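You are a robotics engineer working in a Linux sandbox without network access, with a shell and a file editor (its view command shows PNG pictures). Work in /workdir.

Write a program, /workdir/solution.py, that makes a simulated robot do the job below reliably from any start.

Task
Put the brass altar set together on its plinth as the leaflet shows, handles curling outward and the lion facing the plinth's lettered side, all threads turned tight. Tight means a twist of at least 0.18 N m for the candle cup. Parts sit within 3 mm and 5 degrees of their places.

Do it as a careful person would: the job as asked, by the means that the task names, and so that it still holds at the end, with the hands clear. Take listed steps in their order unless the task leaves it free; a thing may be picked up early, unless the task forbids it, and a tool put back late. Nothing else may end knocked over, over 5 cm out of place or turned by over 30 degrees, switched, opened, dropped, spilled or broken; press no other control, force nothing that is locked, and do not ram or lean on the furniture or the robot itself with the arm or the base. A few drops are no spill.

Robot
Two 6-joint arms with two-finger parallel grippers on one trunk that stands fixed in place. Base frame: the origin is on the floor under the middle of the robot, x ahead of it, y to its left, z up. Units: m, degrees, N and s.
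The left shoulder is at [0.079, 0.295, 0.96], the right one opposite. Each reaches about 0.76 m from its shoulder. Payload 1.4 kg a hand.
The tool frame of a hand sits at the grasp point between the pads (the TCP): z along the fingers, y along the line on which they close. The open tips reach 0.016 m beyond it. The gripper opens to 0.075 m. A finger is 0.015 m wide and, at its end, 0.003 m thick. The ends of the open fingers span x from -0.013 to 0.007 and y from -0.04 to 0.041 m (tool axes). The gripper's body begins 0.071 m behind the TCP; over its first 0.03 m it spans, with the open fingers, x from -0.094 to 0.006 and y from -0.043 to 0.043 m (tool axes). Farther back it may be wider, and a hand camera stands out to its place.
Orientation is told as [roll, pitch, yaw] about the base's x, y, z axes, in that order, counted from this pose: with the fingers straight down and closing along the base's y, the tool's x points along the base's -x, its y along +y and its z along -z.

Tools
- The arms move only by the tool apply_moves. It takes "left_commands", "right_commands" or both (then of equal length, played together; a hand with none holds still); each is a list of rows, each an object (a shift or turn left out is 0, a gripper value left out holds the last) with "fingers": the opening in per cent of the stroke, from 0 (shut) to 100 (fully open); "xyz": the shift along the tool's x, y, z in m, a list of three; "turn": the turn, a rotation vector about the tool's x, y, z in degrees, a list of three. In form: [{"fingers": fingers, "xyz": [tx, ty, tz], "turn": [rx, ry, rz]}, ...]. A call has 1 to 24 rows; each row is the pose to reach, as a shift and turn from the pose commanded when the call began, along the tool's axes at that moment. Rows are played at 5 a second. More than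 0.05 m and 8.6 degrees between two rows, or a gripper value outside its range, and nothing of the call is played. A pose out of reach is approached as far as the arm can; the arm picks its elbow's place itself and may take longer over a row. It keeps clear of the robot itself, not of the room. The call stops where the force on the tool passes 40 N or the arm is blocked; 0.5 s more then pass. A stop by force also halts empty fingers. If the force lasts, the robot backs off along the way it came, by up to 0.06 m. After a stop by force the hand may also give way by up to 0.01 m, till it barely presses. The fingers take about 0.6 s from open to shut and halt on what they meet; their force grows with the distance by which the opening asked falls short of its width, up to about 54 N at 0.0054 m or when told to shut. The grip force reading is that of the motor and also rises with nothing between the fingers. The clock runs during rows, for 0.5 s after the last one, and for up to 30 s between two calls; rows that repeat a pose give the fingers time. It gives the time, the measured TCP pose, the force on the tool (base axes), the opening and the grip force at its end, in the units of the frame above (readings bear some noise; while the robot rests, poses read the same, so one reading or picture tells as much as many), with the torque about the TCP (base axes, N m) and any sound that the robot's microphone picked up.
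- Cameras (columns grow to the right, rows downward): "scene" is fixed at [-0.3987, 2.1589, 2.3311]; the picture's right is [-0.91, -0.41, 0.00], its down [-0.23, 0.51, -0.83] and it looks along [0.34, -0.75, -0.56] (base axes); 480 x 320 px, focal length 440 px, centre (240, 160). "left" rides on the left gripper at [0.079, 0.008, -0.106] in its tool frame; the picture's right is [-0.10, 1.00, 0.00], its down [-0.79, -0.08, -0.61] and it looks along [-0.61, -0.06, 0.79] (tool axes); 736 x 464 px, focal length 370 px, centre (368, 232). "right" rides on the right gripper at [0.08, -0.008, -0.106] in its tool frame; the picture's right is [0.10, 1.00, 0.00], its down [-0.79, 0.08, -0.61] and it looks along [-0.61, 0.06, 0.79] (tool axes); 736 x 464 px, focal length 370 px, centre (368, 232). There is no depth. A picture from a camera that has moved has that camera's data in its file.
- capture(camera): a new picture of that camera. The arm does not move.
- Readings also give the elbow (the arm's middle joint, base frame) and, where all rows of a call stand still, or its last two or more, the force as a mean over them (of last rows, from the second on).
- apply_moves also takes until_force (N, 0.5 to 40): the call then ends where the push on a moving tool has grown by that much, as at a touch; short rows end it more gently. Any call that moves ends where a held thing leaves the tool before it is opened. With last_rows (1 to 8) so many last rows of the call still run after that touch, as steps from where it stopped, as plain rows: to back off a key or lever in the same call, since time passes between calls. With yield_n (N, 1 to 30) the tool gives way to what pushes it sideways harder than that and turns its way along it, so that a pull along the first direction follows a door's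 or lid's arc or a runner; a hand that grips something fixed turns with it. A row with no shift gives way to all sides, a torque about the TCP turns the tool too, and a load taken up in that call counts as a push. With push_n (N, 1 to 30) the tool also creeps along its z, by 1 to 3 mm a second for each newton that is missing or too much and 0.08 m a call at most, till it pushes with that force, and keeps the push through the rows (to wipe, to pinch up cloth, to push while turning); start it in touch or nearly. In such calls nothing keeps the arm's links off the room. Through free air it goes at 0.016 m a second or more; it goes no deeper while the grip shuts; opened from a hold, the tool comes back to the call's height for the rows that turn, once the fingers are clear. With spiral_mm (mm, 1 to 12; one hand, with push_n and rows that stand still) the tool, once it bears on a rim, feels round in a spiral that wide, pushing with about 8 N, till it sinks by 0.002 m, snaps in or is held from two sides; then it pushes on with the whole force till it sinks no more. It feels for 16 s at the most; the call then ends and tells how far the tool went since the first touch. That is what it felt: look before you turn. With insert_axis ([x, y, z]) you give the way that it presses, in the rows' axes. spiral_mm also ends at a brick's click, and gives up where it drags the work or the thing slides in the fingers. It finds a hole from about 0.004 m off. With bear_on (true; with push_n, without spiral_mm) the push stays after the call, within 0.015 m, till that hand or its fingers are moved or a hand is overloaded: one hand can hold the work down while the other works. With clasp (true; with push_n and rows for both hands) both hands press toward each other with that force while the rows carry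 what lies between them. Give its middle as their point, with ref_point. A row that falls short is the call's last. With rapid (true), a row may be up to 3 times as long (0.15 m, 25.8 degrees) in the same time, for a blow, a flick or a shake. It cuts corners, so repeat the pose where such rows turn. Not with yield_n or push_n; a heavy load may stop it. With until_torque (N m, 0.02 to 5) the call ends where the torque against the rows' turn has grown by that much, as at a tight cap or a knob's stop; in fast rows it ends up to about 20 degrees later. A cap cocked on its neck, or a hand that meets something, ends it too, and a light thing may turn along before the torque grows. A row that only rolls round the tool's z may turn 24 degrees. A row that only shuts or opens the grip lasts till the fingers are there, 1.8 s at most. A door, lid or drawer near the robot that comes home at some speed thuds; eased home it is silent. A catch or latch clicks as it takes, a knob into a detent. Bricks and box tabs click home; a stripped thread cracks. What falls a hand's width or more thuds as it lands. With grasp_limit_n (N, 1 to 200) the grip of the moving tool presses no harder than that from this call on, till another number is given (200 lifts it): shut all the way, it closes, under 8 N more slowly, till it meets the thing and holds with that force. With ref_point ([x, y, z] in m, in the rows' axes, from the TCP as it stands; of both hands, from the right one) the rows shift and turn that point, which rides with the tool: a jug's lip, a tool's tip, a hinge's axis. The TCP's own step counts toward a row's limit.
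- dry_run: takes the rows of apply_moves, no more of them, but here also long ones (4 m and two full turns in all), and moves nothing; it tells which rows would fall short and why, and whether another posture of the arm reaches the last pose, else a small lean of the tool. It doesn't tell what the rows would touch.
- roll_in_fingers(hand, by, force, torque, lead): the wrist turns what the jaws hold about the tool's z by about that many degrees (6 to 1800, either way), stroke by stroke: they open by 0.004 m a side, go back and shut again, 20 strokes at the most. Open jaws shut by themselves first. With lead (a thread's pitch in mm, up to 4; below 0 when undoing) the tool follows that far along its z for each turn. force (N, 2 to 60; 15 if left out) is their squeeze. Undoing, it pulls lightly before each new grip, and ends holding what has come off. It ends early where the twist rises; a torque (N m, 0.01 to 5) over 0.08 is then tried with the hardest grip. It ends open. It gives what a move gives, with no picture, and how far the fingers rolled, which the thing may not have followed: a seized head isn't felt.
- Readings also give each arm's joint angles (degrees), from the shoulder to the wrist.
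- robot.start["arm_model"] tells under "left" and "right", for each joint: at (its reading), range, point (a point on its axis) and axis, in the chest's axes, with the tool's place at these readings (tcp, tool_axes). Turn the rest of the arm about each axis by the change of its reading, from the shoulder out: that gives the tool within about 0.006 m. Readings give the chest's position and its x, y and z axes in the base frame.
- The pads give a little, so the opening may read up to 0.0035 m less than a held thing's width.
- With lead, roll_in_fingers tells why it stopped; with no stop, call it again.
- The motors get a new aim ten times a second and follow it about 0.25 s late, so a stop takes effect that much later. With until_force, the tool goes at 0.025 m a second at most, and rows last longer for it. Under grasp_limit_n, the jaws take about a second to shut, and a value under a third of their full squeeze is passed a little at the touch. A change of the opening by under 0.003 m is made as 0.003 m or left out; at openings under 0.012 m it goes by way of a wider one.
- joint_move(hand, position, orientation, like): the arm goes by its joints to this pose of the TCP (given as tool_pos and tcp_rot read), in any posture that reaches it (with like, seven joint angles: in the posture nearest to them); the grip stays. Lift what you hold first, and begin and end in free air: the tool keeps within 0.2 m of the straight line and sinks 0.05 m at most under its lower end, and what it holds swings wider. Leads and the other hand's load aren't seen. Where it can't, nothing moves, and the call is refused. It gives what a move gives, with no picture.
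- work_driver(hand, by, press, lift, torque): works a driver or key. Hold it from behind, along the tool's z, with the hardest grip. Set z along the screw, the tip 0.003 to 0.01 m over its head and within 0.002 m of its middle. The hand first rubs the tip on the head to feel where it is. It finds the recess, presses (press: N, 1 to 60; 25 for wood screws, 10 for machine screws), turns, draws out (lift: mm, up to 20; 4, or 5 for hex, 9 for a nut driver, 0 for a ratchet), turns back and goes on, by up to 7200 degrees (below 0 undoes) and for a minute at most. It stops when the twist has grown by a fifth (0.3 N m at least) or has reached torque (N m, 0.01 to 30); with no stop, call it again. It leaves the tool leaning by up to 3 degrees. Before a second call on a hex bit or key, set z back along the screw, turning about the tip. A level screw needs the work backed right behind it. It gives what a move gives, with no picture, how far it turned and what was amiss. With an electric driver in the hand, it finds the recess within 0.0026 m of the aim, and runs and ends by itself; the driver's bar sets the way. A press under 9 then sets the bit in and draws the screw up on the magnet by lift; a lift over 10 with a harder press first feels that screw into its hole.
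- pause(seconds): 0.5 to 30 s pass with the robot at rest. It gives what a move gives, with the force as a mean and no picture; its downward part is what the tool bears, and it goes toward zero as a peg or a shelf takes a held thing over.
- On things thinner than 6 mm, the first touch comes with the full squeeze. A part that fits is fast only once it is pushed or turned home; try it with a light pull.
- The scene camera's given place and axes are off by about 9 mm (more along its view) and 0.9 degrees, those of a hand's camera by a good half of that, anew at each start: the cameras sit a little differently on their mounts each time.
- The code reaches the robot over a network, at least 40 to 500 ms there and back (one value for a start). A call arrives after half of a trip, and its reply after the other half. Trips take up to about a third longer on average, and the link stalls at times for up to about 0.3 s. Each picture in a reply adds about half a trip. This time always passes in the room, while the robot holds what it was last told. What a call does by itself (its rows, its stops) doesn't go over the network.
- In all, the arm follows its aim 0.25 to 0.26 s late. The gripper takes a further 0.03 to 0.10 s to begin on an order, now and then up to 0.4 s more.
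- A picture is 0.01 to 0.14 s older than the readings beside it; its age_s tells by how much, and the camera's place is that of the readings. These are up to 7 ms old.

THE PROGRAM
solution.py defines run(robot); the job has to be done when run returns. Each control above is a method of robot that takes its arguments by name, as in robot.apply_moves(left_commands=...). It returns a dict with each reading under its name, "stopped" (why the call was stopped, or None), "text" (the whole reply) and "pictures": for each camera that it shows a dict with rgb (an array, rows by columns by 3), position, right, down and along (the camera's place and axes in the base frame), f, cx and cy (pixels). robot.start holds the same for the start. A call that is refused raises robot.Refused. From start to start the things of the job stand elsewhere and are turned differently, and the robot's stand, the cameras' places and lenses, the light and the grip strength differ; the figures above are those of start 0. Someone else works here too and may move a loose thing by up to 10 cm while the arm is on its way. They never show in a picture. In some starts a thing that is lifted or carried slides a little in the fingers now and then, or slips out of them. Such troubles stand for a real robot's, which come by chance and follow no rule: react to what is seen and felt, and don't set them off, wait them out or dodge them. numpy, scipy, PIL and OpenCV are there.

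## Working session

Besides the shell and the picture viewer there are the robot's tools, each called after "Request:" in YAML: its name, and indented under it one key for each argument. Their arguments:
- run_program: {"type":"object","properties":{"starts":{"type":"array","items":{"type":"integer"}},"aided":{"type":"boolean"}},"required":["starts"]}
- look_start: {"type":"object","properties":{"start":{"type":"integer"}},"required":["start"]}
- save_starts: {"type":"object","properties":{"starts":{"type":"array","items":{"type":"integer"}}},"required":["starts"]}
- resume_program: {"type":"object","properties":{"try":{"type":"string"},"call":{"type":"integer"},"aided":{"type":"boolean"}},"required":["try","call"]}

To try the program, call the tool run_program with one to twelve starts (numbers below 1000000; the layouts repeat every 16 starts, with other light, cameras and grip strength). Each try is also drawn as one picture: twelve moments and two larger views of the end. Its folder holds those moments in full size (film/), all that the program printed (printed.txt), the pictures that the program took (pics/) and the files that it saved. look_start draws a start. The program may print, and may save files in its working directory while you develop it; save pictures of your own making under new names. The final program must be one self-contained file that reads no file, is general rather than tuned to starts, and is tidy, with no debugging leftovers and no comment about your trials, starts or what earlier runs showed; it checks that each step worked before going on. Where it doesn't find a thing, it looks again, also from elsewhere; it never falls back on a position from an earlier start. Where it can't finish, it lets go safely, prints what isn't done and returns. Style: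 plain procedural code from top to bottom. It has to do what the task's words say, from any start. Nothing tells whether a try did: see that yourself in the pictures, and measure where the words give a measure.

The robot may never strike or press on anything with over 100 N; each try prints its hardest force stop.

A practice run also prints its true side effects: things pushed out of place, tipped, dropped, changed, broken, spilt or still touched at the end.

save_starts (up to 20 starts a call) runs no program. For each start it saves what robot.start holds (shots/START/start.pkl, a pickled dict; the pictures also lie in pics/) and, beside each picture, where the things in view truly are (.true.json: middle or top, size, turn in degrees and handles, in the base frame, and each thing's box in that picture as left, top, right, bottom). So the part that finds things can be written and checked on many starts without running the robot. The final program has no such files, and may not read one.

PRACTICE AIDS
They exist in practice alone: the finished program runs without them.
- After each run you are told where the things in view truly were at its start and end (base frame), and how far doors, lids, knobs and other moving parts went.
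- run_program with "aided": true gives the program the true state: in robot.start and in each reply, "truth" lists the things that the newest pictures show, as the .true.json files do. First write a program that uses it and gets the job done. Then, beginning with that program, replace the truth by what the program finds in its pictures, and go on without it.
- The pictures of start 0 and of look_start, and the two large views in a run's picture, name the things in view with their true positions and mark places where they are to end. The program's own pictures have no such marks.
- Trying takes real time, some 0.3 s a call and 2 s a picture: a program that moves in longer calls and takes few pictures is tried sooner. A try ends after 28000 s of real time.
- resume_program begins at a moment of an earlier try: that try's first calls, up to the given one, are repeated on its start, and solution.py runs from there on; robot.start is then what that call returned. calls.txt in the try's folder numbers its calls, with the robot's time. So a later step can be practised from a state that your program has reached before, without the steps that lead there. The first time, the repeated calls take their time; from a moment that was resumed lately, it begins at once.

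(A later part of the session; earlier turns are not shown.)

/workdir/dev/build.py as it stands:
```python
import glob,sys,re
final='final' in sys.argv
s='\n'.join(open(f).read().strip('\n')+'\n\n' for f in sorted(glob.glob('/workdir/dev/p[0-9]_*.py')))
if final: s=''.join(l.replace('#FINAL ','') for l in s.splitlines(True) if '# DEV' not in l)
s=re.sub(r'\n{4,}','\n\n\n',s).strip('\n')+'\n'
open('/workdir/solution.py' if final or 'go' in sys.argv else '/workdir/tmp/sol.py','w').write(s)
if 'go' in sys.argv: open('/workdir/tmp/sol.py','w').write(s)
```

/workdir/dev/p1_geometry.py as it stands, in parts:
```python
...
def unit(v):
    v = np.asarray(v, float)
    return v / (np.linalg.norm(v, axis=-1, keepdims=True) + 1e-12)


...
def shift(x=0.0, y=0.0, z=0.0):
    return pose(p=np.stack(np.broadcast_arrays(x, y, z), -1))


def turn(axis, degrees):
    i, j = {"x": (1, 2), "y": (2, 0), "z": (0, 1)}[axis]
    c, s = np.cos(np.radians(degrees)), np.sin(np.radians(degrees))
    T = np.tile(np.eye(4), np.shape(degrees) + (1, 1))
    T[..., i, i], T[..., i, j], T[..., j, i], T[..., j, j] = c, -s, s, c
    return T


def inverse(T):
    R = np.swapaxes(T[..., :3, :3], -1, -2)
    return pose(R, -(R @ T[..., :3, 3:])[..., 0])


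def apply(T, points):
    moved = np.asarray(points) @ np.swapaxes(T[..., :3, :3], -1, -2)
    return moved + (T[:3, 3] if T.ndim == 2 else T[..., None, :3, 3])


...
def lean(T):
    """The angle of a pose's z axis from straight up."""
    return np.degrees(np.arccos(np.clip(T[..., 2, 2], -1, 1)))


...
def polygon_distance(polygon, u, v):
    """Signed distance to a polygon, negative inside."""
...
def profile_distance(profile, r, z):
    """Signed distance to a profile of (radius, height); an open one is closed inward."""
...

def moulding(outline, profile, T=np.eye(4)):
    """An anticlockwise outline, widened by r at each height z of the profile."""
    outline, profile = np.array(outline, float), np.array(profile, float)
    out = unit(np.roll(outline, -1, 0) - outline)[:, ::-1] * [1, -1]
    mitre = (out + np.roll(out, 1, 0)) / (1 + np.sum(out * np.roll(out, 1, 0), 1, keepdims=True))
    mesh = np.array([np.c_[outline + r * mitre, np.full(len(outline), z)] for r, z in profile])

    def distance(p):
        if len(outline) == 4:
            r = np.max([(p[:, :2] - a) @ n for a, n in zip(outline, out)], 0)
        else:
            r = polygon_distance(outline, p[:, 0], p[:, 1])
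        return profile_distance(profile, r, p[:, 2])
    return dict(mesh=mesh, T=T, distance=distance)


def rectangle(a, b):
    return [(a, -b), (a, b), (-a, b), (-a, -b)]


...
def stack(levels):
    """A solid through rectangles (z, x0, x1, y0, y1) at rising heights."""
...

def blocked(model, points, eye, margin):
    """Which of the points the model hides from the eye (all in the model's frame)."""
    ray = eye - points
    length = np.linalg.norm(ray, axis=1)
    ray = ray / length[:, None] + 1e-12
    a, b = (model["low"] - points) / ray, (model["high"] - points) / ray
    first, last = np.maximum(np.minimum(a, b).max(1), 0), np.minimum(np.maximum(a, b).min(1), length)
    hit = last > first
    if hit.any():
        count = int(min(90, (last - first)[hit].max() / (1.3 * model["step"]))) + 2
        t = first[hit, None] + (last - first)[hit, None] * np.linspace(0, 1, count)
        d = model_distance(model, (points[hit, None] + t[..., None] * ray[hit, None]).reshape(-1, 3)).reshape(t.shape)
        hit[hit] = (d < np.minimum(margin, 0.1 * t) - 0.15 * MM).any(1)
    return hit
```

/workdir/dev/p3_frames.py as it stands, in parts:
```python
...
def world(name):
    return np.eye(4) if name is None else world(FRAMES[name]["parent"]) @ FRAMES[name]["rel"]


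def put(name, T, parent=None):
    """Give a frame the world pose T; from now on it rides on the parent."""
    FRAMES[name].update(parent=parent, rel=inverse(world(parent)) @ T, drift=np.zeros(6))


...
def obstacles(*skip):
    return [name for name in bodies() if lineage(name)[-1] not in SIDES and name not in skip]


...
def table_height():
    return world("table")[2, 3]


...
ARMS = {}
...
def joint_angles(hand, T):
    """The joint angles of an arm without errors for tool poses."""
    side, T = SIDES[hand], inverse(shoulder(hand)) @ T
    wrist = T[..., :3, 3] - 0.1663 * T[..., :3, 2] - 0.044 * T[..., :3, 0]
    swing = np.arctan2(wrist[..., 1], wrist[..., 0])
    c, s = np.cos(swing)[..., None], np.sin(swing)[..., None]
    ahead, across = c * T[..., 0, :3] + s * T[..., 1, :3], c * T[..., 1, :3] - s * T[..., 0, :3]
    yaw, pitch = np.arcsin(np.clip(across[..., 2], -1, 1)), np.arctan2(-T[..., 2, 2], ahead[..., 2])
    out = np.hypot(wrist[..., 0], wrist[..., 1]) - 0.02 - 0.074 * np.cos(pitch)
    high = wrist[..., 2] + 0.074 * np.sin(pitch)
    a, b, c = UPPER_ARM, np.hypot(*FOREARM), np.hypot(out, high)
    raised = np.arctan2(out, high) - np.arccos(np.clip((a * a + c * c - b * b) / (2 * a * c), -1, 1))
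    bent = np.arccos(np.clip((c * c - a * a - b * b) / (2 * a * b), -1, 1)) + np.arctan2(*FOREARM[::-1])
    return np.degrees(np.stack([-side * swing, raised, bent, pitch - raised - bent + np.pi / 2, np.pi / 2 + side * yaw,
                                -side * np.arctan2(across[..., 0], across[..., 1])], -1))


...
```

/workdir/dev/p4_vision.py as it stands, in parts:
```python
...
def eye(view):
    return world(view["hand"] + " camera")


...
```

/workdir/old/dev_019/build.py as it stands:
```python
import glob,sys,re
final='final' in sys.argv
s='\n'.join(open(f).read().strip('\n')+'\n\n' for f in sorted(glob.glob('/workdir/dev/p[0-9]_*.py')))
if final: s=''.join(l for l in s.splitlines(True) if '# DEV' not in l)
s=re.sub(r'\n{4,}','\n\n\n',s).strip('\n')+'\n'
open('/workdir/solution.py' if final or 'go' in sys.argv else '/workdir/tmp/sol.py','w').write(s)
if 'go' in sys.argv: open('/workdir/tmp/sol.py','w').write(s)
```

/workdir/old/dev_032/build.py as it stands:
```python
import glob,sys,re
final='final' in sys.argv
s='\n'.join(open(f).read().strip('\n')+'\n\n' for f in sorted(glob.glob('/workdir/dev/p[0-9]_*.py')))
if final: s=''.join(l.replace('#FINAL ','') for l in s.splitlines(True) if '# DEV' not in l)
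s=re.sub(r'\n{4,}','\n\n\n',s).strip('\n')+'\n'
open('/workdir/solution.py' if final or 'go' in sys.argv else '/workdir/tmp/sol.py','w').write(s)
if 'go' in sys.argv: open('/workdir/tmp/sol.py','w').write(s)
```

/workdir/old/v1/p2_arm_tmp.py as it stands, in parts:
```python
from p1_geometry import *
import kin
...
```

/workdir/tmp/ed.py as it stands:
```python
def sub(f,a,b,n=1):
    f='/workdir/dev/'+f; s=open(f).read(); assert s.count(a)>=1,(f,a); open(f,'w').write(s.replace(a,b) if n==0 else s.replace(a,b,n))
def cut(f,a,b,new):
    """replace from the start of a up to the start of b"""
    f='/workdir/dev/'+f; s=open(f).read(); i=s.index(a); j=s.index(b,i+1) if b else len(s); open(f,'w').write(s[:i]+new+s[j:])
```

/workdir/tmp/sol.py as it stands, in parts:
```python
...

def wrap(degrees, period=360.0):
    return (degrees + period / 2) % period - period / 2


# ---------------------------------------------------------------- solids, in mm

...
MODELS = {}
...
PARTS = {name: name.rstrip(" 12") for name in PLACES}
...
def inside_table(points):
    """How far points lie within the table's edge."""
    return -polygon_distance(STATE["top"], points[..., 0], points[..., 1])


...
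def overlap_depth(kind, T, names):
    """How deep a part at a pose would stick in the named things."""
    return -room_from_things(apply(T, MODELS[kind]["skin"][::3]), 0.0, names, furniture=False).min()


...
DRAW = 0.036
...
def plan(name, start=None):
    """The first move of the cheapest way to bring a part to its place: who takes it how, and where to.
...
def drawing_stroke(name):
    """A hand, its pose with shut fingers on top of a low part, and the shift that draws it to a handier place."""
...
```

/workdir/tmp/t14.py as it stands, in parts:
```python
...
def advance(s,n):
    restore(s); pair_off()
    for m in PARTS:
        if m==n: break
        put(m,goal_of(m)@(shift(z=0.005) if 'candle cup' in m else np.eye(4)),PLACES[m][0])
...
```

```bash
cd /workdir; cat dev/p9_run.py; cat tmp/t4.py tmp/t14.py tmp/t24.py tmp/sv.py
```

```text
# ---------------------------------------------------------------- recovering


def forget(name):
    trace("forget", name)  # DEV
    for part in [part for part in known() if name in lineage(part)]:
        del FRAMES[part]


def put_away(hand):
    """Set whatever a hand holds down on a free spot, feeling for the table."""
    name = held(hand)
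    if holds(hand):
        model, turns = FRAMES[name]["model"], turn("z", np.arange(0, 360, 15)) @ pose(world(name)[:3, :3])
        low = apply(turns[0], model["hull"])[:, 2].min() - apply(turns[0], model["centre"])[2]
        poses = combine(shift(*np.transpose(free_spots(name, 20))), shift(z=-low), turns, shift(*-model["centre"]))
        widths = np.full(len(poses), ARMS[hand]["width"])
        costs = stance_costs(hand, tool_for(name, shift(z=0.01) @ poses), widths, name, 0.04)
        costs += np.linalg.norm((poses - world(name))[:, :3, 3], axis=1) + np.arange(len(poses)) / len(poses)
        if not np.isfinite(costs.min()):
            raise Setback("there is no spot for the %s" % name)
        park(other(hand))
        travel(hand, tool_for(name, shift(z=0.04) @ poses[costs.argmin()]))
        lower(hand, name, poses[costs.argmin()], 0.028, 0.02)
    put(name, world(name), "table")
    STATE["doubted"].add(name)
    let_go(hand)


def refind_plinth(views):
    """Make sure of the plinth's place, and search for it if it has been moved."""
    riders = [name for name in known() if "plinth" in lineage(name)] + PLINTH
    if sum(lock_on(dict(view), riders) for view in views) > 1 and "plinth" not in STATE["doubted"]:
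        return
    sightings = sight_plinth(views)
    if sightings:
        seen = np.median([T for _, T in sightings], 0)
        put("plinth", shift(*seen[:2, 3], table_height()) @ turn("z", heading(seen[:, 0])), "table")
        fit([dict(view) for view, _ in sightings], riders, {"plinth": ON_TABLE}, (6.0, 4.0, 2.5, 1.6), 0.4)


def confirm(views, name, T):
    """Whether a part is to be seen at or near a pose; if so it is taken to be there."""
    frame = FRAMES.get(name)
    add_frame(name, "table", inverse(world("table")) @ T, PARTS[name])
    share, count, _ = best_fit(views, name, [T], 4 * ANYHOW)
    trace("  confirm", name, share, count)  # DEV
    if share > 0.7 and count > 40:
        put(name, world(name), "table")
        return True
    FRAMES.pop(name)
    FRAMES.update({name: frame} if frame else {})
    return False


def review(views):
    """Check every part against a round of views, and search them for those that are not where they were."""
    refind_plinth(views)
    trusted = [name for name in known() if name not in STATE["doubted"]]
    views = [view for view in views if lock_on(view, trusted + PLINTH)]
    if not views:
        return False
    free = {"plinth": LYING, **{name: looseness(name) for name in known()}}
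    found = fit(views, known() + PLINTH, free, (2.5, 1.6, 1.0), 0.3)
    trace("review", len(views), " ".join("%s %.2f/%d" % (n, f[0], f[1]) for n, f in found.items()))  # DEV
    STATE["doubted"].update(name for name in known() if amiss(found, name))
    for name in PARTS:
        if name in FRAMES and name in STATE["doubted"]:
            if confirm(views, name, world(name)):
                STATE["doubted"].discard(name)
            else:
                forget(name)
        if not seated(name) and (PLACES[name][0] == "plinth" or seated(PLACES[name][0])):
            if name not in FRAMES and confirm(views, name, goal_of(name)) and height_over_place(name) < -0.004:
                forget(name)
            if name in FRAMES and sits_well(name):
                count_as_seated(name)
    identify(views)
    for name in known():
        if FRAMES[name]["parent"] == "table":
            lay_down(name)
    STATE["doubted"].clear()
    return not missing()


def survey():
    """Look over the whole table, from other places each time, until every part is accounted for."""
    STATE["surveys"] += 1
    nudge_all(SIDES, -np.array([FRAMES[hand]["drift"] for hand in SIDES]))
    for hand in SIDES:
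        if held(hand):
            put_away(hand)
        move_fingers(hand, STROKE)
    attempt = STATE["surveys"] - 1
    if not review(look_round("left", attempt) + look_round("right", attempt)):
        raise Setback("the %s cannot be found" % (" and the ".join(missing()) or "plinth"))


# ---------------------------------------------------------------- the job


def carry_out(name, move):
    """Take a part and carry it as far as one planned move goes."""
    hand = move["grip"]["hand"]
    trace("MOVE", name, hand, move["to"], move["cost"], 1e3 * move["grip"]["width"], 180 - lean(world(name) @ move["grip"]["grasp"]), 180 - lean(move["pose"] @ move["grip"]["grasp"]))  # DEV
    if held(hand) != name:
        take(name, move["grip"])
    if move["to"] == "table":
        set_down(hand, name, move["pose"])
    elif move["to"] == "other hand":
        park(other(hand))
        travel(hand, tool_for(name, move["pose"]))
        check_held([hand], name)
        take(name, move["taker"])
    else:
        seat(hand, name, move["pose"])


def make_way(name):
    """Draw a part that no grip can take to a handier place, or else clear a neighbour away. Tells whether it did."""
    hand, T, pull = drawing_stroke(name)
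    if hand:
        trace("DRAW", name, hand, 180 - lean(T), pull * 1e3, apply(world(name), MODELS[PARTS[name]]["centre"]) * 1e3)  # DEV
        draw_nearer(name, hand, T, pull)
        return True
    for part in sorted(known(), key=lambda part: gap(world(part), world(name))[0])[1:]:
        if FRAMES[part]["parent"] == "table" and gap(world(part), world(name))[0] < 0.13:
            move = plan(part, taking_costs(part))
            if np.isfinite(move["cost"]):
                carry_out(part, move)
                return True
    return False


def unfinished():
    return [name for name in PARTS if not seated(name) or PARTS[name] == "candle cup" and name not in STATE["tight"]]


def next_step():
    """Do the next thing that the leaflet asks for, or first fetch a part that it would put out of reach."""
    left, holding = unfinished(), [held(hand) for hand in SIDES if held(hand)]
    checkpoint(left[0], globals())  # DEV
    if holding not in ([], left[:1]) or any(held(hand) and not holds(hand) for hand in SIDES):
        return survey()
    if seated(left[0]):
        return screw_tight(left[0])
    for k, name in enumerate(left):
        if k and not holding and not seated(name) and apply(inverse(world("plinth")), world(name)[:3, 3])[1] > -0.06:
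            move = plan_ahead(name, left[:k])
            if move and np.isfinite(move["cost"]):
                return carry_out(name, move)
            if move and make_way(name):
                return None
    move = plan(left[0])
    if np.isfinite(move["cost"]):
        carry_out(left[0], move)
    elif holding or not make_way(left[0]):
        raise Lost(left[0], "cannot be brought to its place from where it seems to be")


def get_bearings(robot):
    """Calibrate from a round of views, taken anew from elsewhere where that fails. Tells whether it worked."""
    for attempt in range(4):
        FRAMES.clear()
        set_up_arms(robot)
        try:
            for hand in SIDES:
                move_fingers(hand, STROKE)
            calibrate(look_round("left", attempt) + look_round("right", attempt))
            pair_off()
            return True
        except Exception as trouble:
            trace("SETBACK", traceback.format_exc())  # DEV
            print("Setback:", trouble)
    return False


def assemble():
    """Work through the leaflet, looking the table over anew whenever something is in doubt, and at the end."""
    setbacks, unsure = [], False
    for _ in range(90):
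        try:
            if unsure or missing() or STATE["doubted"] or not unfinished():
                survey()
                unsure = False
                if not unfinished():
                    return
            else:
                next_step()
        except Exception as trouble:
            trace("SETBACK", trouble if isinstance(trouble, Setback) else traceback.format_exc())  # DEV
            print("Setback:", trouble)
            setbacks.append(unfinished()[:1])
            if isinstance(trouble, Lost):
                STATE["doubted"].add(trouble.name)
            unsure = unsure or not isinstance(trouble, Setback) or setbacks.count(setbacks[-1]) % 3 == 0
            if len(setbacks) > 20 or setbacks.count(setbacks[-1]) > 12:
                return


def withdraw():
    """Set down what the hands still hold, and draw both arms back."""
    for action, hand in [(put_away, hand) for hand in SIDES if held(hand)] + [(park, hand) for hand in SIDES]:
        try:
            action(hand)
        except Exception as trouble:
            print("Setback:", trouble)


def run(robot):
    build_models()
    STATE.update(failures=[], tight=set(), doubted=set(), surveys=0, random=np.random.default_rng(0))
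    robot = Spy(robot)  # DEV
    if resumed(robot, globals()): experiment(globals()) or assemble()  # DEV
    else:  # DEV
     if get_bearings(robot):  # DEV
        assemble()  # DEV
    #FINAL if get_bearings(robot):
    #FINAL     assemble()
    withdraw()
    print("Not done: " + ", ".join(unfinished()) if unfinished() else "The altar set is put together.")
from sv import *
def desc(n,m):
    g=m['grip']; a=180-lean(world(n)@g['grasp']); b=180-lean(m['pose']@g['grasp'])
    return ' %s%.1f w%.0f %.0f>%s%.0f'%(g['hand'][0].upper(),m['cost'],g['width']*1e3,a,m['to'][0],b)
def drawit(n,out):
    h,T,pull=drawing_stroke(n)
    if h is None: out.append('NODRAW '+n); return False
    out.append('DRAW %s %s%.0f'%(n,h[0].upper(),180-lean(T))); put(n,shift(*pull*(0.5 if 'cup' in n else 1))@world(n),'table'); return True
for s in map(int,sys.argv[1:]):
    restore(s); out=[]; t0=time.time(); pair_off(); L=list(PARTS)
    for i,n in enumerate(L):
        for j in range(i+1,len(L)):
          for rep in range(6):
            if apply(inverse(world("plinth")), world(L[j])[:3, 3])[1] < -0.06: break
            m=plan_ahead(L[j],L[i:j])
            if not m: break
            if np.isfinite(m['cost']): out.append('FETCH '+L[j]+desc(L[j],m)); put(L[j],m['pose'],'table')
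            elif not drawit(L[j],out): break
        o=n+':'
        for it in range(6):
            m=plan(n)
            if not np.isfinite(m['cost']):
                if drawit(n,out): continue
                o+=' FAIL'; break
            o+=desc(n,m)
            if m['to']=='place': break
            if m['to']=='table': put(n,m['pose'],'table')
            else:
                k=m['taker']; put(n,world(k['hand'])@inverse(k['grasp']),k['hand']); ARMS[k['hand']].update({'width':k['width']})
        put(n,goal_of(n)@(shift(z=0.005) if 'candle cup' in n else np.eye(4)),PLACES[n][0]); out.append(o)
        if 'candle cup' in n:
            h,st=best_stroke(n); out.append('screw %s %d'%(h,0 if h is None else 4*len(st)))
    print(s,round(time.time()-t0),'|'.join(out).replace('candlestick ','st').replace('candle cup ','cup').replace('drip pan ','pan').replace('handle ','h'),flush=True)
from sv import *
def topview(mark=None,sc=700):
    im=np.full((int(0.75*sc),int(1.3*sc),3),40,np.uint8)
    px=lambda p:np.int32(np.c_[(0.7-p[:,1])*sc,(0.95-p[:,0])*sc])
    cv2.fillConvexPoly(im,px(STATE['top']),(60,80,50))
    for n in sorted(obstacles(),key=lambda n:n not in PLINTH):
        col=(0,0,255) if n==mark else (60,60,120) if FRAMES[n]['model']['paint']=='wood' else (220,220,220) if n=='leaflet' else (40,190,220)
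        for u in px(apply(world(n),FRAMES[n]['model']['skin'])): cv2.circle(im,tuple(map(int,u)),1,col,-1)
    return im
def advance(s,n):
    restore(s); pair_off()
    for m in PARTS:
        if m==n: break
        put(m,goal_of(m)@(shift(z=0.005) if 'candle cup' in m else np.eye(4)),PLACES[m][0])
if __name__=='__main__':
  ims=[]
  for a in sys.argv[1:]:
    s,n=a.split(':'); s=int(s); advance(s,n); g=grasps_of(PARTS[n]); N=len(g[0])
    st=taking_costs(n).min(0); go=station_costs(n,goal_of(n)[None],g,PLACES[n][2]+0.02)[0].min(0)
    print(s,n,world(n)[:3,3],'take L/R',np.isfinite(st[:N]).sum(),np.isfinite(st[N:]).sum(),st.min(),'place L/R',np.isfinite(go[:N]).sum(),np.isfinite(go[N:]).sum(),go.min(),'spots',len(free_spots(n)))
    im=topview(n); cv2.putText(im,a,(10,30),0,0.9,(255,255,255),2); ims.append(im)
  sheet(ims,'tmp/m.png',2)
from t14 import *
for a in sys.argv[1:]:
    s,n=a.split(':'); advance(int(s),'censer')
    for it in range(4):
        t0=time.time(); c=taking_costs(n).min(); print(a,apply(world(n),MODELS[PARTS[n]]['centre']).round(3).tolist(),c)
        if np.isfinite(c): break
        h,T,pull=drawing_stroke(n)
        if h is None: print('none'); break
        cen=apply(world(n),MODELS[PARTS[n]]['centre'])
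        print('  ',h,solve_joints(h,T),'tilt',180-lean(T),'tip',1e3*(apply(T,[0,0,0.016])-cen),pull*1e3,round(time.time()-t0))
        put(n,shift(*pull*(0.5 if 'cup' in n else 1))@world(n),'table')
import os; os.environ['OPENBLAS_NUM_THREADS']='1'
import sys,pickle,types,glob,time
os.system('python3 /workdir/dev/build.py')
sys.path.insert(0,'/workdir/tmp')
from sol import *
import devtools; devtools.LOG['echo']=True
from truth import truth
def load(s,run='007'):
    V,d=pickle.load(open(f'/workdir/data/survey{s}.pkl','rb'))
    if not MODELS: build_models()
    FRAMES.clear(); set_up_arms(types.SimpleNamespace(start=d))
    return [make_view(v['rgb'],v['hand'],v['readings']) for v in V]
def sheet(ims,out,cols):
    ims=list(ims)
    while len(ims)%cols: ims.append(np.zeros_like(ims[0]))
    cv2.imwrite(out,np.vstack([np.hstack(ims[r:r+cols]) for r in range(0,len(ims),cols)]))
def half(i,f=0.62): return cv2.resize(i[::-1,::-1],None,fx=f,fy=f,interpolation=cv2.INTER_AREA)
def draw(v,names=None,sc=1):
    it=each([v]); next(it); im=cv2.resize(v['rgb'][:,:,::-1],None,fx=sc,fy=sc,interpolation=cv2.INTER_CUBIC)
    for n in names or [b for b in bodies() if b!='leaflet']:
        l=outline(v,n,2.5)
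        if l:
            for u,o in zip(l['u'],l['outer']): cv2.circle(im,tuple(np.int32(((u+0.5)*sc-0.5)*16)),8*sc//2+4,(255,255,0) if o else (255,0,255),-1,cv2.LINE_AA,4)
    stage(STATE['readings']); return im
def true_poses(T):
    out=[]
    for t in T:
        k=[k for k in list(FOLDS)+['plinth'] if k in t['name']]
        if not k: continue
        k=k[0]; c=shift(*t['centre'])
        if k=='handle': P=c@turn('z',t['yaw'])@turn('x',t['tilt'])@shift(-.0059,0,-.0415)
        elif k=='candle cup' and t['tilt']>20: P=c@turn('z',t['yaw']-90)@turn('x',t['tilt'])@shift(0,0,-.0185)
        else: P=c@turn('z',t['yaw'])@shift(0,0,-t['size'][2]/2)
        out.append((k,P))
    return out
def compare(s):
    P=true_poses(truth(s)); A=[p for k,p in P if k=='plinth'][0]; X=A@inverse(world('plinth')); o=[]
    for n in PARTS:
        if n not in FRAMES: o.append(n+' MISSING'); continue
        k=PARTS[n]; W=X@world(n); c=MODELS[k]['centre']
        p=min([p for kk,p in P if kk==k],key=lambda p:np.linalg.norm(apply(p,c)-apply(W,c)))
        a=np.degrees(np.arccos(np.clip(p[:3,2]@W[:3,2],-1,1))) if FOLDS[k]>4 else min(gap(p,W@S)[1] for S in symmetries(k))
        d=1e3*(apply(W,c)-apply(p,c))
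        if np.abs(d).max()>2.5 or a>3: o.append('%s %s %.0f'%(n,','.join('%.0f'%x for x in d),a))
    print(s,'plinth off',np.round(1e3*(world('plinth')-A)[:3,3]),round(heading(X[:,0]),1),*[joint_errors(h).round(1) for h in SIDES],' | '.join(o),end='')
def restore(s):
    V=load(s); F,sl,top,er=pickle.load(open(f'/workdir/tmp/st{s}.pkl','rb'))
    for n,f in F.items(): FRAMES[n]=dict(f,model=MODELS.get(f['kind']))
    for v,x in zip(V,sl): v['slack']=x
    STATE['failures']=[]; STATE['balks']=0; STATE['top']=top; stage(STATE['readings']); return V
def true_scene(s):
    d=pickle.load(open(f'/workdir/shots/{s}/start.pkl','rb'))
    if not MODELS: build_models()
    FRAMES.clear(); set_up_arms(types.SimpleNamespace(start=d)); STATE['failures']=[]
    P=true_poses(truth(s))
    for k,T in P:
        n=k if k in PARTS or k=='plinth' else (k+' 1' if k+' 1' not in FRAMES else k+' 2')
        add_frame(n,'table',inverse(world('table'))@T,k)
    add_frame('rings','plinth',np.eye(4),'rings')
    p=world('plinth'); front=min(min(world(n)[0,3] for n in PARTS if n in FRAMES)-0.01,p[0,3]-0.2)
    STATE['top']=np.array([[front,-0.52],[0.95,-0.52],[0.95,0.75],[front,0.75]])
    add_frame('leaflet','table',shift(max(p[0,3]+0.23,max(world(n)[0,3] for n in PARTS if n in FRAMES and abs(world(n)[1,3]-0.24)<0.24)+0.15),0.24),'leaflet')
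    for n in PARTS:
        if n in FRAMES: lay_down(n)
def replay(run,n,kind='obs'):
    import sol
    if not MODELS: build_models()
    r=devtools.load_ck(glob.glob('/workdir/runs/%s*/%s/%04d.pkl'%(run,kind,n))[0],vars(sol)); stage(STATE['readings'])
    if r: return [make_view(cv2.imdecode(b,1),h,q) for b,h,q in r[0]],r[1],r[2]
```

```bash
cd /workdir; grep -n "wrap(" dev/*.py tmp/sv.py | head; cat > /tmp/e.py <<'EOF'
import sys; sys.path.insert(0,'tmp')
from ed import *
sub('p1_geometry','''def wrap(degrees, period=360.0):
    return (degrees + period / 2) % period - period / 2


''','')
EOF
cat tmp/ed.py; nproc; free -g
```

```text
dev/p1_geometry.py:80:def wrap(degrees, period=360.0):
def sub(f,a,b,n=1):
    f='/workdir/dev/'+f; s=open(f).read(); assert s.count(a)>=1,(f,a); open(f,'w').write(s.replace(a,b) if n==0 else s.replace(a,b,n))
def cut(f,a,b,new):
    """replace from the start of a up to the start of b"""
    f='/workdir/dev/'+f; s=open(f).read(); i=s.index(a); j=s.index(b,i+1) if b else len(s); open(f,'w').write(s[:i]+new+s[j:])
2
               total        used        free      shared  buff/cache   available
Mem:               3           0           3           0           0           3
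Swap:              0           0           0
```

```bash
cd /workdir; cat > /tmp/e.py <<'EOF'
import sys; sys.path.insert(0,'tmp')
from ed import *
sub('p1_geometry.py','''def wrap(degrees, period=360.0):
    return (degrees + period / 2) % period - period / 2


''','')
sub('p3_frames.py','''    swing = np.arctan2(wrist[..., 1], wrist[..., 0])
    c, s = np.cos(swing)[..., None], np.sin(swing)[..., None]''','''    slew = np.arctan2(wrist[..., 1], wrist[..., 0])
    c, s = np.cos(slew)[..., None], np.sin(slew)[..., None]''')
sub('p3_frames.py','np.stack([-side * swing, raised','np.stack([-side * slew, raised')
cut('p1_geometry.py','def moulding(','def rectangle','''def moulding(polygon, profile, T=np.eye(4)):
    """An anticlockwise polygon, widened by r at each height z of the profile."""
    polygon, profile = np.array(polygon, float), np.array(profile, float)
    out = unit(np.roll(polygon, -1, 0) - polygon)[:, ::-1] * [1, -1]
    mitre = (out + np.roll(out, 1, 0)) / (1 + np.sum(out * np.roll(out, 1, 0), 1, keepdims=True))
    mesh = np.array([np.c_[polygon + r * mitre, np.full(len(polygon), z)] for r, z in profile])

    def distance(p):
        if len(polygon) == 4:
            r = np.max([(p[:, :2] - a) @ n for a, n in zip(polygon, out)], 0)
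        else:
            r = polygon_distance(polygon, p[:, 0], p[:, 1])
        return profile_distance(profile, r, p[:, 2])
    return dict(mesh=mesh, T=T, distance=distance)


''')
sub('p1_geometry.py','''def blocked(model, points, eye, margin):
    """Which of the points the model hides from the eye (all in the model's frame)."""
    ray = eye - points''','''def blocked(model, points, origin, margin):
    """Which of the points the model hides from an eye at the origin (all in the model's frame)."""
    ray = origin - points''')
EOF
python3 /tmp/e.py; sed -i 's/h,st=best_stroke(n)/h,st,_=best_stroke(n)/' tmp/t4.py
cat > tmp/t25.py <<'EOF'
from t14 import *
def desc(n,m):
    g=m['grip']; a=180-lean(world(n)@g['grasp']); b=180-lean(m['pose']@g['grasp'])
    return ' %s%.1f w%.0f %.0f>%s%.0f'%(g['hand'][0].upper(),m['cost'],g['width']*1e3,a,m['to'][0],b)
rng=np.random.default_rng(int(sys.argv[1]))
for n in sys.argv[2:]:
    advance(0,n); k=PARTS[n]
    for ri in range(len(MODELS[k]['rests'])):
      rest=MODELS[k]['rests'][ri]
      for rep in range(2):
        s=int(rng.integers(16)); advance(s,n); rest=MODELS[k]['rests'][ri]
        for _ in range(500):
            p=np.r_[world('plinth')[:2,3]+rng.uniform([-0.2,-0.3],[0.03,0.3]),table_height()]
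            T=shift(*p)@turn('z',rng.uniform(0,360))@rest
            if overlap_depth(k,T,obstacles(n))<-0.004 and inside_table(apply(T,MODELS[k]['skin'])).min()>0.005: break
        put(n,T,'table'); o=''; t0=time.time()
        for it in range(6):
            m=plan(n)
            if not np.isfinite(m['cost']):
                h,Tt,pull=drawing_stroke(n)
                if h is None: o+=' FAIL'; break
                o+=' DRAW'; put(n,shift(*pull*0.7)@world(n),'table'); continue
            o+=desc(n,m)
            if m['to']=='place': break
            if m['to']=='table': put(n,m['pose'],'table')
            else:
                kk=m['taker']; put(n,world(kk['hand'])@inverse(kk['grasp']),kk['hand']); ARMS[kk['hand']].update({'width':kk['width']})
        print(n,'rest',ri,'lean %.0f h %.0f'%(lean(rest),1e3*apply(rest,MODELS[k]['centre'])[2]),'lay',s,p[:2].round(2),round(time.time()-t0),'s',o,flush=True)
EOF
cd tmp; (timeout 570 python3 t25.py 0 censer "ash cup" lid > t25a.txt 2>&1 &) ; sleep 5; timeout 560 python3 t25.py 1 "candlestick 1" "drip pan 1" "candle cup 1" "handle 1" > t25b.txt 2>&1; cat t25a.txt t25b.txt
```

```text
censer rest 0 lean 65 h 40 lay 13 [0.54 0.37] 0 s  L0.2 w57 40>p60
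censer rest 0 lean 65 h 40 lay 10 [ 0.49 -0.15] 0 s  L0.2 w57 53>p60
censer rest 1 lean 74 h 42 lay 8 [0.47 0.5 ] 0 s  L0.1 w57 63>p30
censer rest 1 lean 74 h 42 lay 0 [0.61 0.42] 15 s  L2.0 w57 40>t40 L1.0 w57 38>t50 L0.0 w57 40>p40
censer rest 2 lean 74 h 42 lay 13 [0.57 0.4 ] 6 s  L1.1 w57 47>t70 L0.0 w57 40>p40
censer rest 2 lean 74 h 42 lay 12 [0.47 0.37] 0 s  L0.3 w57 47>p70
censer rest 3 lean 110 h 43 lay 5 [0.56 0.33] 6 s  L1.3 w57 54>t60 L0.1 w57 40>p40
censer rest 3 lean 110 h 43 lay 2 [0.43 0.3 ] 5 s  L1.7 w57 22>o74 R0.1 w57 1>p30
censer rest 4 lean 110 h 43 lay 12 [0.33 0.03] 0 s  L1.2 w57 31>p80
censer rest 4 lean 110 h 43 lay 4 [0.46 0.38] 6 s  L1.3 w57 21>t21 L0.3 w57 41>p70
censer rest 5 lean 110 h 43 lay 1 [0.58 0.45] 13 s  L2.2 w57 52>t52 R1.2 w57 50>t60 L0.2 w57 60>p60
censer rest 5 lean 110 h 43 lay 8 [ 0.36 -0.04] 8 s  R1.1 w57 50>t60 L0.0 w57 40>p40
censer rest 6 lean 110 h 43 lay 0 [0.4  0.09] 0 s  L0.5 w57 30>p80
censer rest 6 lean 110 h 43 lay 9 [ 0.4  -0.14] 7 s  FAIL
censer rest 7 lean 110 h 43 lay 5 [ 0.52 -0.15] 5 s  R1.1 w57 51>t60 L0.0 w57 40>p40
censer rest 7 lean 110 h 43 lay 5 [ 0.46 -0.13] 5 s  L1.5 w57 41>t70 L0.1 w57 40>p40
censer rest 8 lean 110 h 43 lay 2 [ 0.41 -0.18] 4 s  R1.1 w57 50>t60 R0.0 w57 40>p40
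censer rest 8 lean 110 h 43 lay 0 [0.42 0.37] 6 s  L1.3 w57 6>t6 L0.2 w57 41>p70
candlestick 1 rest 0 lean 98 h 21 lay 7 [0.5  0.03] 10 s  L1.7 w16 48>t50 R0.6 w25 50>p50
candlestick 1 rest 0 lean 98 h 21 lay 8 [0.35 0.5 ] 11 s  L1.8 w16 8>t8 L0.7 w25 38>p60
candlestick 1 rest 1 lean 0 h 31 lay 1 [ 0.57 -0.08] 0 s  R0.6 w25 50>p50
candlestick 1 rest 1 lean 0 h 31 lay 11 [ 0.39 -0.08] 0 s  R0.3 w16 40>p40
candlestick 1 rest 2 lean 180 h 100 lay 12 [0.39 0.09] 5 s  L1.9 w25 40>o72 R0.1 w16 3>p40
candlestick 1 rest 2 lean 180 h 100 lay 13 [0.39 0.31] 2 s  L2.1 w16 50>o72 R0.0 w24 2>p40
drip pan 1 rest 0 lean 0 h 5 lay 12 [0.31 0.27] 1 s  L0.3 w24 35>p35
drip pan 1 rest 0 lean 0 h 5 lay 12 [0.29 0.3 ] 0 s  L0.3 w24 35>p35
drip pan 1 rest 1 lean 180 h 11 lay 13 [ 0.42 -0.05] 3 s  R3.1 w72 0>o93 L0.1 w24 6>p45
drip pan 1 rest 1 lean 180 h 11 lay 14 [0.49 0.48] 3 s  L3.1 w72 0>o70 R0.0 w24 2>p40
candle cup 1 rest 0 lean 79 h 14 lay 0 [0.57 0.38] 1 s  L0.3 w30 25>p55
candle cup 1 rest 0 lean 79 h 14 lay 7 [0.48 0.23] 1 s  L0.4 w30 4>p80
candle cup 1 rest 1 lean 0 h 18 lay 13 [0.37 0.31] 1 s  L0.1 w30 45>p45
candle cup 1 rest 1 lean 0 h 18 lay 13 [0.44 0.01] 1 s  R0.0 w30 40>p40
candle cup 1 rest 2 lean 180 h 19 lay 11 [ 0.37 -0.12] 6 s  R1.7 w30 0>o93 L0.0 w30 3>p35
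candle cup 1 rest 2 lean 180 h 19 lay 2 [ 0.43 -0.22] 6 s  L1.7 w30 50>o73 R0.0 w30 1>p35
handle 1 rest 0 lean 90 h 7 lay 12 [ 0.43 -0.14] 3 s  R2.1 w8 20>o44 L0.1 w14 2>p30
handle 1 rest 0 lean 90 h 7 lay 6 [0.49 0.35] 3 s  L2.2 w9 10>p80
handle 1 rest 1 lean 90 h 7 lay 9 [ 0.38 -0.02] 3 s  L2.0 w8 10>o33 R0.1 w14 2>p40
handle 1 rest 1 lean 90 h 7 lay 5 [ 0.45 -0.16] 3 s  R2.2 w7 30>o60 L0.1 w15 3>p50
handle 1 rest 2 lean 94 h 11 lay 8 [0.27 0.21] 2 s  L2.2 w15 44>t44 R0.6 w15 34>p60
handle 1 rest 2 lean 94 h 11 lay 3 [0.34 0.43] 2 s  L2.0 w15 46>t46 R0.6 w15 34>p60
handle 1 rest 3 lean 77 h 13 lay 11 [0.32 0.11] 0 s  L1.1 w14 27>p50
handle 1 rest 3 lean 77 h 13 lay 4 [0.39 0.05] 2 s  L1.5 w14 33>t33 L0.3 w14 37>p40
handle 1 rest 4 lean 152 h 37 lay 15 [ 0.4  -0.04] 5 s  R1.8 w14 28>o76 L0.2 w14 2>p30
handle 1 rest 4 lean 152 h 37 lay 3 [0.39 0.14] 4 s  L1.9 w14 18>o85 R0.2 w14 1>p60
handle 1 rest 5 lean 0 h 49 lay 5 [0.46 0.03] 0 s  R0.2 w14 60>p60
handle 1 rest 5 lean 0 h 49 lay 3 [0.45 0.37] 0 s  L0.9 w15 20>p20
```

```bash
cd /workdir/tmp; sleep 120; tail -n +19 t25a.txt; python3 t24.py "0:candle cup 1" "4:drip pan 2" 2>&1 | tail -12
```

```text
censer rest 9 lean 110 h 43 lay 5 [ 0.54 -0.15] 6 s  R1.1 w57 52>t60 L0.0 w57 40>p40
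censer rest 9 lean 110 h 43 lay 7 [ 0.5  -0.12] 7 s  R1.2 w57 52>t60 R0.2 w57 60>p60
censer rest 10 lean 110 h 43 lay 3 [0.38 0.42] 0 s  L0.3 w57 40>p70
censer rest 10 lean 110 h 43 lay 5 [ 0.45 -0.19] 5 s  R1.1 w57 42>t70 L0.0 w57 40>p40
censer rest 11 lean 82 h 44 lay 10 [0.47 0.44] 9 s  L1.0 w57 42>t50 L0.0 w57 40>p40
censer rest 11 lean 82 h 44 lay 14 [0.35 0.48] 9 s  L1.0 w57 26>t60 L0.0 w57 40>p40
censer rest 12 lean 82 h 44 lay 4 [ 0.38 -0.02] 8 s  L1.0 w57 25>t60 L0.0 w57 40>p40
censer rest 12 lean 82 h 44 lay 8 [0.44 0.49] 11 s  L1.2 w57 26>t60 L0.0 w57 40>p40
censer rest 13 lean 56 h 45 lay 0 [0.48 0.16] 8 s  L1.0 w57 47>t50 L0.0 w57 40>p40
censer rest 13 lean 56 h 45 lay 8 [0.37 0.45] 12 s  L1.0 w57 19>t70 L0.0 w57 40>p40
censer rest 14 lean 56 h 45 lay 8 [0.35 0.45] 0 s  L0.4 w57 46>p10
censer rest 14 lean 56 h 45 lay 6 [0.4 0.1] 0 s  L0.4 w57 27>p40
censer rest 15 lean 180 h 47 lay 14 [ 0.52 -0.09] 6 s  FAIL
censer rest 15 lean 180 h 47 lay 1 [ 0.56 -0.06] 5 s  FAIL
censer rest 16 lean 0 h 50 lay 1 [0.42 0.15] 0 s  L0.0 w57 40>p40
censer rest 16 lean 0 h 50 lay 4 [ 0.39 -0.04] 0 s  L0.0 w57 40>p40
censer rest 17 lean 132 h 53 lay 7 [ 0.46 -0.18] 17 s  R2.7 w57 25>o64 L1.1 w57 4>t30 L0.1 w57 40>p40
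censer rest 17 lean 132 h 53 lay 7 [0.62 0.31] 7 s  FAIL
0:candle cup 1 [0.745, 0.094, 0.754] inf
   left (array([ 15.79,  76.29,  47.72,   6.85, 100.71,  99.13]), np.float64(7.029874053931515)) tilt 50.0 tip [11.99 -0.37 14.  ] [-35.98   1.11   0.  ] 2
0:candle cup 1 [0.727, 0.094, 0.754] inf
   left (array([15.74, 75.92, 45.51, 14.39, 99.58, 99.71]), np.float64(3.743270696134303)) tilt 45.0 tip [17.99 -0.68 10.  ] [-35.97   1.35   0.  ] 3
0:candle cup 1 [0.709, 0.095, 0.754] inf
   left (array([15.95, 72.54, 53.73,  9.52, 99.45, 99.58]), np.float64(15.121067683811283)) tilt 45.0 tip [23.98 -1.07  5.  ] [-35.96   1.6    0.  ] 3
0:candle cup 1 [0.691, 0.096, 0.754] 1.2803712544818509
4:drip pan 2 [0.683, -0.011, 0.744] inf
   right (array([ 26.15,  77.25,  45.21,   8.35,  79.55, -68.9 ]), np.float64(9.214317520037582)) tilt 50.0 tip [18.43 15.38 10.  ] [-27.64 -23.06   0.  ] 3
4:drip pan 2 [0.656, -0.035, 0.744] 0.32823462152847677
```

```bash
cd /workdir/tmp; tail -n +37 t25a.txt; pgrep -f t25.py; timeout 560 python3 t25.py 2 "ash cup" lid 2>&1
```

```text
censer rest 18 lean 132 h 53 lay 15 [0.4  0.42] 17 s  L2.8 w57 33>o70 R1.1 w57 1>t30 R0.1 w57 40>p40
censer rest 18 lean 132 h 53 lay 2 [0.46 0.31] 4 s  FAIL
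censer rest 19 lean 90 h 57 lay 6 [ 0.45 -0.04] 0 s  R0.2 w57 52>p60
censer rest 19 lean 90 h 57 lay 15 [ 0.35 -0.15] 8 s  R1.1 w57 20>t20 R0.1 w57 48>p50
censer rest 20 lean 90 h 57 lay 9 [0.34 0.23] 0 s  L0.1 w57 57>p50
9078
9080
ash cup rest 0 lean 180 h 18 lay 13 [0.42 0.31] 6 s  L1.9 w45 20>o88 R0.2 w58 2>p55
ash cup rest 0 lean 180 h 18 lay 4 [ 0.34 -0.13] 6 s  R1.8 w45 10>o72 L0.0 w58 1>p35
ash cup rest 1 lean 78 h 27 lay 7 [0.58 0.28] 0 s  L0.3 w58 34>p55
ash cup rest 1 lean 78 h 27 lay 14 [ 0.36 -0.04] 0 s  L0.3 w58 43>p35
ash cup rest 2 lean 0 h 28 lay 8 [0.34 0.45] 1 s  L0.2 w58 35>p35
ash cup rest 2 lean 0 h 28 lay 11 [ 0.32 -0.01] 1 s  L0.2 w58 35>p35
lid rest 0 lean 0 h 18 lay 2 [ 0.4  -0.27] 0 s  R0.1 w20 40>p40
lid rest 0 lean 0 h 18 lay 1 [ 0.38 -0.07] 0 s  L0.5 w58 40>p40
lid rest 1 lean 114 h 23 lay 5 [ 0.41 -0.17] 18 s  R1.8 w58 15>o94 L0.0 w20 3>p40
lid rest 1 lean 114 h 23 lay 7 [0.51 0.09] 19 s  R1.9 w58 46>o61 L0.1 w20 4>p50
lid rest 2 lean 114 h 23 lay 13 [ 0.58 -0.14] 14 s  R1.9 w58 24>o51 L0.0 w20 6>p40
lid rest 2 lean 114 h 23 lay 2 [0.54 0.24] 14 s  L1.9 w58 10>o52 R0.1 w20 1>p50
lid rest 3 lean 111 h 24 lay 4 [0.42 0.29] 15 s  L1.9 w58 29>o63 R0.2 w20 2>p60
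lid rest 3 lean 111 h 24 lay 0 [0.41 0.43] 9 s  L2.1 w58 32>o71 R0.4 w20 2>p80
lid rest 4 lean 111 h 24 lay 10 [ 0.36 -0.06] 15 s  R1.8 w58 3>o53 L0.0 w20 5>p40
lid rest 4 lean 111 h 24 lay 3 [0.44 0.43] 12 s  L2.0 w58 29>o56 R0.2 w20 1>p70
lid rest 5 lean 111 h 24 lay 1 [0.53 0.43] 25 s  L2.9 w58 29>o82 R1.0 w20 3>t30 L0.0 w20 40>p40
lid rest 5 lean 111 h 24 lay 11 [ 0.32 -0.08] 18 s  R1.8 w58 14>o59 L0.0 w20 3>p40
lid rest 6 lean 111 h 24 lay 6 [ 0.41 -0.1 ] 27 s  R1.8 w58 8>o55 L0.0 w20 1>p40
lid rest 6 lean 111 h 24 lay 15 [0.41 0.37] 11 s  L2.0 w58 13>o42 R0.2 w20 1>p60
lid rest 7 lean 106 h 26 lay 15 [0.34 0.31] 16 s  L2.0 w58 6>o78 R0.2 w20 1>p60
lid rest 7 lean 106 h 26 lay 7 [0.49 0.35] 13 s  L2.2 w58 34>o76 R0.4 w20 5>p90
lid rest 8 lean 106 h 26 lay 1 [0.56 0.47] 17 s  L2.9 w58 36>o87 R1.0 w20 3>t30 L0.0 w20 40>p40
lid rest 8 lean 106 h 26 lay 10 [0.53 0.43] 16 s  L2.0 w58 36>o69 R0.2 w20 4>p70
lid rest 9 lean 106 h 26 lay 5 [0.38 0.36] 0 s  L1.1 w20 18>p90
lid rest 9 lean 106 h 26 lay 3 [0.37 0.29] 0 s  L0.4 w20 37>p70
```

```bash
cd /workdir; pkill -f t25.py; python3 dev/build.py go; python3 -c "import ast;ast.parse(open('solution.py').read())"; df -h /workdir | tail -1; du -sh runs
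```

```text
/dev/vda        252G  6.1G   76G   8% /
4.3G	runs
```

Request:
run_program:
  starts: [32,33,35,36]

```text
start 32: the program ran to its end; ended at 1529 s after 949 calls; force stops 0; side effects: none; picture: runs/033_start32/film.png
truly, at the start (base frame, m): wooden plinth middle [0.576, 0.152, 0.757], turned -89.0 degrees; brass censer middle [0.651, 0.491, 0.788], turned -75.0 degrees; copper ash cup middle [0.366, 0.229, 0.763], turned -4.0 degrees; lion lid middle [0.491, 0.389, 0.771], turned -2.0 degrees; curled handle middle [0.533, 0.549, 0.747], turned -100.0 degrees; brass candlestick middle [0.612, -0.145, 0.806], turned -150.0 degrees; drip pan middle [0.501, -0.122, 0.748], turned 55.0 degrees; curled handle middle [0.446, 0.278, 0.747], turned 55.0 degrees; brass candlestick middle [0.518, -0.218, 0.806], turned 90.0 degrees; drip pan middle [0.397, 0.007, 0.748], turned -169.0 degrees; candle cup middle [0.359, 0.375, 0.755], turned -83.0 degrees; candle cup middle [0.743, 0.092, 0.755], turned 85.0 degrees
truly, at the end (base frame, m): wooden plinth middle [0.576, 0.152, 0.757], turned -89.0 degrees; brass censer middle [0.577, 0.152, 0.815], turned -88.0 degrees; copper ash cup middle [0.577, 0.152, 0.853], turned 59.0 degrees; lion lid middle [0.578, 0.152, 0.899], turned -88.0 degrees; curled handle middle [0.575, 0.207, 0.86], turned 93.0 degrees; brass candlestick middle [0.574, 0.282, 0.832], turned 179.0 degrees; drip pan middle [0.579, 0.022, 0.879], turned 26.0 degrees; curled handle middle [0.578, 0.098, 0.86], turned -88.0 degrees; brass candlestick middle [0.578, 0.022, 0.832], turned 89.0 degrees; drip pan middle [0.575, 0.282, 0.879], turned -69.0 degrees; candle cup middle [0.574, 0.282, 0.905],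 turned 174.0 degrees; candle cup middle [0.578, 0.022, 0.905], turned -122.0 degrees
Setback: the drip pan 1 is not where it should be
The altar set is put together.

start 33: the program ran to its end; ended at 2599 s after 1281 calls; force stops 0; side effects: none; picture: runs/033_start33/film.png
truly, at the start (base frame, m): wooden plinth middle [0.555, 0.2, 0.757], turned -90.0 degrees; brass censer middle [0.632, 0.504, 0.788], turned 140.0 degrees; copper ash cup middle [0.362, 0.433, 0.763], turned 94.0 degrees; lion lid middle [0.454, 0.47, 0.771], turned 132.0 degrees; curled handle middle [0.46, 0.215, 0.747], turned 50.0 degrees; brass candlestick middle [0.702, -0.014, 0.806], turned -130.0 degrees; drip pan middle [0.447, -0.091, 0.748], turned -89.0 degrees; curled handle middle [0.352, 0.346, 0.747], turned -129.0 degrees; brass candlestick middle [0.703, -0.19, 0.806], turned 5.0 degrees; drip pan middle [0.423, 0.013, 0.748], turned 24.0 degrees; candle cup middle [0.459, 0.12, 0.755], turned 176.0 degrees; candle cup middle [0.447, 0.351, 0.755], turned 156.0 degrees
truly, at the end (base frame, m): wooden plinth middle [0.555, 0.2, 0.757], turned -90.0 degrees; brass censer middle [0.556, 0.201, 0.815], turned -90.0 degrees; copper ash cup middle [0.557, 0.201, 0.853], turned 109.0 degrees; lion lid middle [0.557, 0.201, 0.899], turned -90.0 degrees; curled handle middle [0.556, 0.146, 0.86], turned -90.0 degrees; brass candlestick middle [0.4, 0.083, 0.806], turned -89.0 degrees; drip pan middle [0.555, 0.069, 0.879], turned -100.0 degrees; curled handle middle [0.556, 0.256, 0.86], turned 90.0 degrees; brass candlestick middle [0.555, 0.07, 0.832], turned -2.0 degrees; drip pan middle [0.399, 0.084, 0.852], turned 144.0 degrees; candle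 cup middle [0.555, 0.07, 0.905], turned -142.0 degrees; candle cup middle [0.4, 0.083, 0.882], turned -77.0 degrees
Setback: the censer does not sit well
Setback: the candlestick 2 has slid in the fingers
Setback: the fingers did not close on the candle cup 2
Setback: the candle cup 2 is not where it should be
Setback: the candlestick 2 is not where it should be
Setback: the drip pan 2 and the candle cup 2 cannot be found
Setback: the drip pan 2 and the candle cup 2 cannot be found
Setback: the drip pan 2 and the candle cup 2 cannot be found
Setback: the drip pan 2 and the candle cup 2 cannot be found
Setback: the drip pan 2 and the candle cup 2 cannot be found
Setback: the drip pan 2 and the candle cup 2 cannot be found
Setback: the drip pan 2 and the candle cup 2 cannot be found
Setback: the drip pan 2 and the candle cup 2 cannot be found
Setback: the drip pan 2 and the candle cup 2 cannot be found
Setback: the drip pan 2 and the candle cup 2 cannot be found
Setback: the drip pan 2 and the candle cup 2 cannot be found
Not done: candlestick 2, drip pan 2, candle cup 2

start 35: the program ran to its end; ended at 1597 s after 1087 calls; force stops 0; side effects: none; picture: runs/033_start35/film.png
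truly, at the start (base frame, m): wooden plinth middle [0.505, 0.15, 0.757], turned -90.0 degrees; brass censer middle [0.659, 0.326, 0.788], turned -81.0 degrees; copper ash cup middle [0.51, 0.418, 0.763], turned -8.0 degrees; lion lid middle [0.364, 0.343, 0.771], turned -115.0 degrees; curled handle middle [0.402, 0.211, 0.747], turned -169.0 degrees; brass candlestick middle [0.543, -0.332, 0.806], turned -116.0 degrees; drip pan middle [0.358, -0.043, 0.748], turned -135.0 degrees; curled handle middle [0.649, 0.107, 0.747], turned 111.0 degrees; brass candlestick middle [0.637, -0.192, 0.806], turned 137.0 degrees; drip pan middle [0.489, -0.153, 0.748], turned -23.0 degrees; candle cup middle [0.614, 0.208, 0.755], turned 34.0 degrees; candle cup middle [0.39, 0.057, 0.755], turned -165.0 degrees
truly, at the end (base frame, m): wooden plinth middle [0.505, 0.15, 0.757], turned -90.0 degrees; brass censer middle [0.506, 0.151, 0.815], turned -90.0 degrees; copper ash cup middle [0.506, 0.15, 0.853], turned -16.0 degrees; lion lid middle [0.507, 0.151, 0.899], turned -90.0 degrees; curled handle middle [0.506, 0.205, 0.86], turned 92.0 degrees; brass candlestick middle [0.505, 0.02, 0.832], turned -92.0 degrees; drip pan middle [0.506, 0.28, 0.879], turned -25.0 degrees; curled handle middle [0.506, 0.096, 0.86], turned -90.0 degrees; brass candlestick middle [0.505, 0.28, 0.832], turned 178.0 degrees; drip pan middle [0.506, 0.02, 0.879], turned -55.0 degrees; candle cup middle [0.505, 0.28, 0.905], turned 52.0 degrees; candle cup middle [0.505, 0.02, 0.905], turned -137.0 degrees
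Setback: the handle 2 does not go into its place
Setback: the right arm was stopped on its way: stopped in row 7 (right hand): the held thing left the tool; the commanded pose is now the measured one
The altar set is put together.

start 36: the program ran to its end; ended at 1194 s after 775 calls; force stops 0; side effects: none; picture: runs/033_start36/film.png
truly, at the start (base frame, m): wooden plinth middle [0.513, 0.109, 0.757], turned -89.0 degrees; brass censer middle [0.539, 0.453, 0.788], turned 167.0 degrees; copper ash cup middle [0.332, 0.264, 0.763], turned 176.0 degrees; lion lid middle [0.386, 0.364, 0.771], turned -177.0 degrees; curled handle middle [0.337, 0.005, 0.747], turned -13.0 degrees; brass candlestick middle [0.544, -0.147, 0.806], turned 108.0 degrees; drip pan middle [0.681, -0.011, 0.748], turned -126.0 degrees; curled handle middle [0.452, -0.202, 0.747], turned 142.0 degrees; brass candlestick middle [0.534, -0.312, 0.806], turned 158.0 degrees; drip pan middle [0.698, -0.289, 0.748], turned 59.0 degrees; candle cup middle [0.412, 0.075, 0.755], turned -68.0 degrees; candle cup middle [0.401, -0.113, 0.755], turned 108.0 degrees
truly, at the end (base frame, m): wooden plinth middle [0.513, 0.109, 0.757], turned -89.0 degrees; brass censer middle [0.513, 0.11, 0.815], turned -90.0 degrees; copper ash cup middle [0.514, 0.11, 0.853], turned -138.0 degrees; lion lid middle [0.514, 0.111, 0.899], turned -89.0 degrees; curled handle middle [0.513, 0.165, 0.86], turned 91.0 degrees; brass candlestick middle [0.511, 0.239, 0.832], turned 89.0 degrees; drip pan middle [0.512, 0.24, 0.879], turned -69.0 degrees; curled handle middle [0.514, 0.056, 0.86], turned -90.0 degrees; brass candlestick middle [0.514, -0.021, 0.832], turned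 179.0 degrees; drip pan middle [0.514, -0.02, 0.879], turned 95.0 degrees; candle cup middle [0.511, 0.239, 0.905], turned 97.0 degrees; candle cup middle [0.514, -0.021, 0.905], turned -157.0 degrees
The altar set is put together.
```

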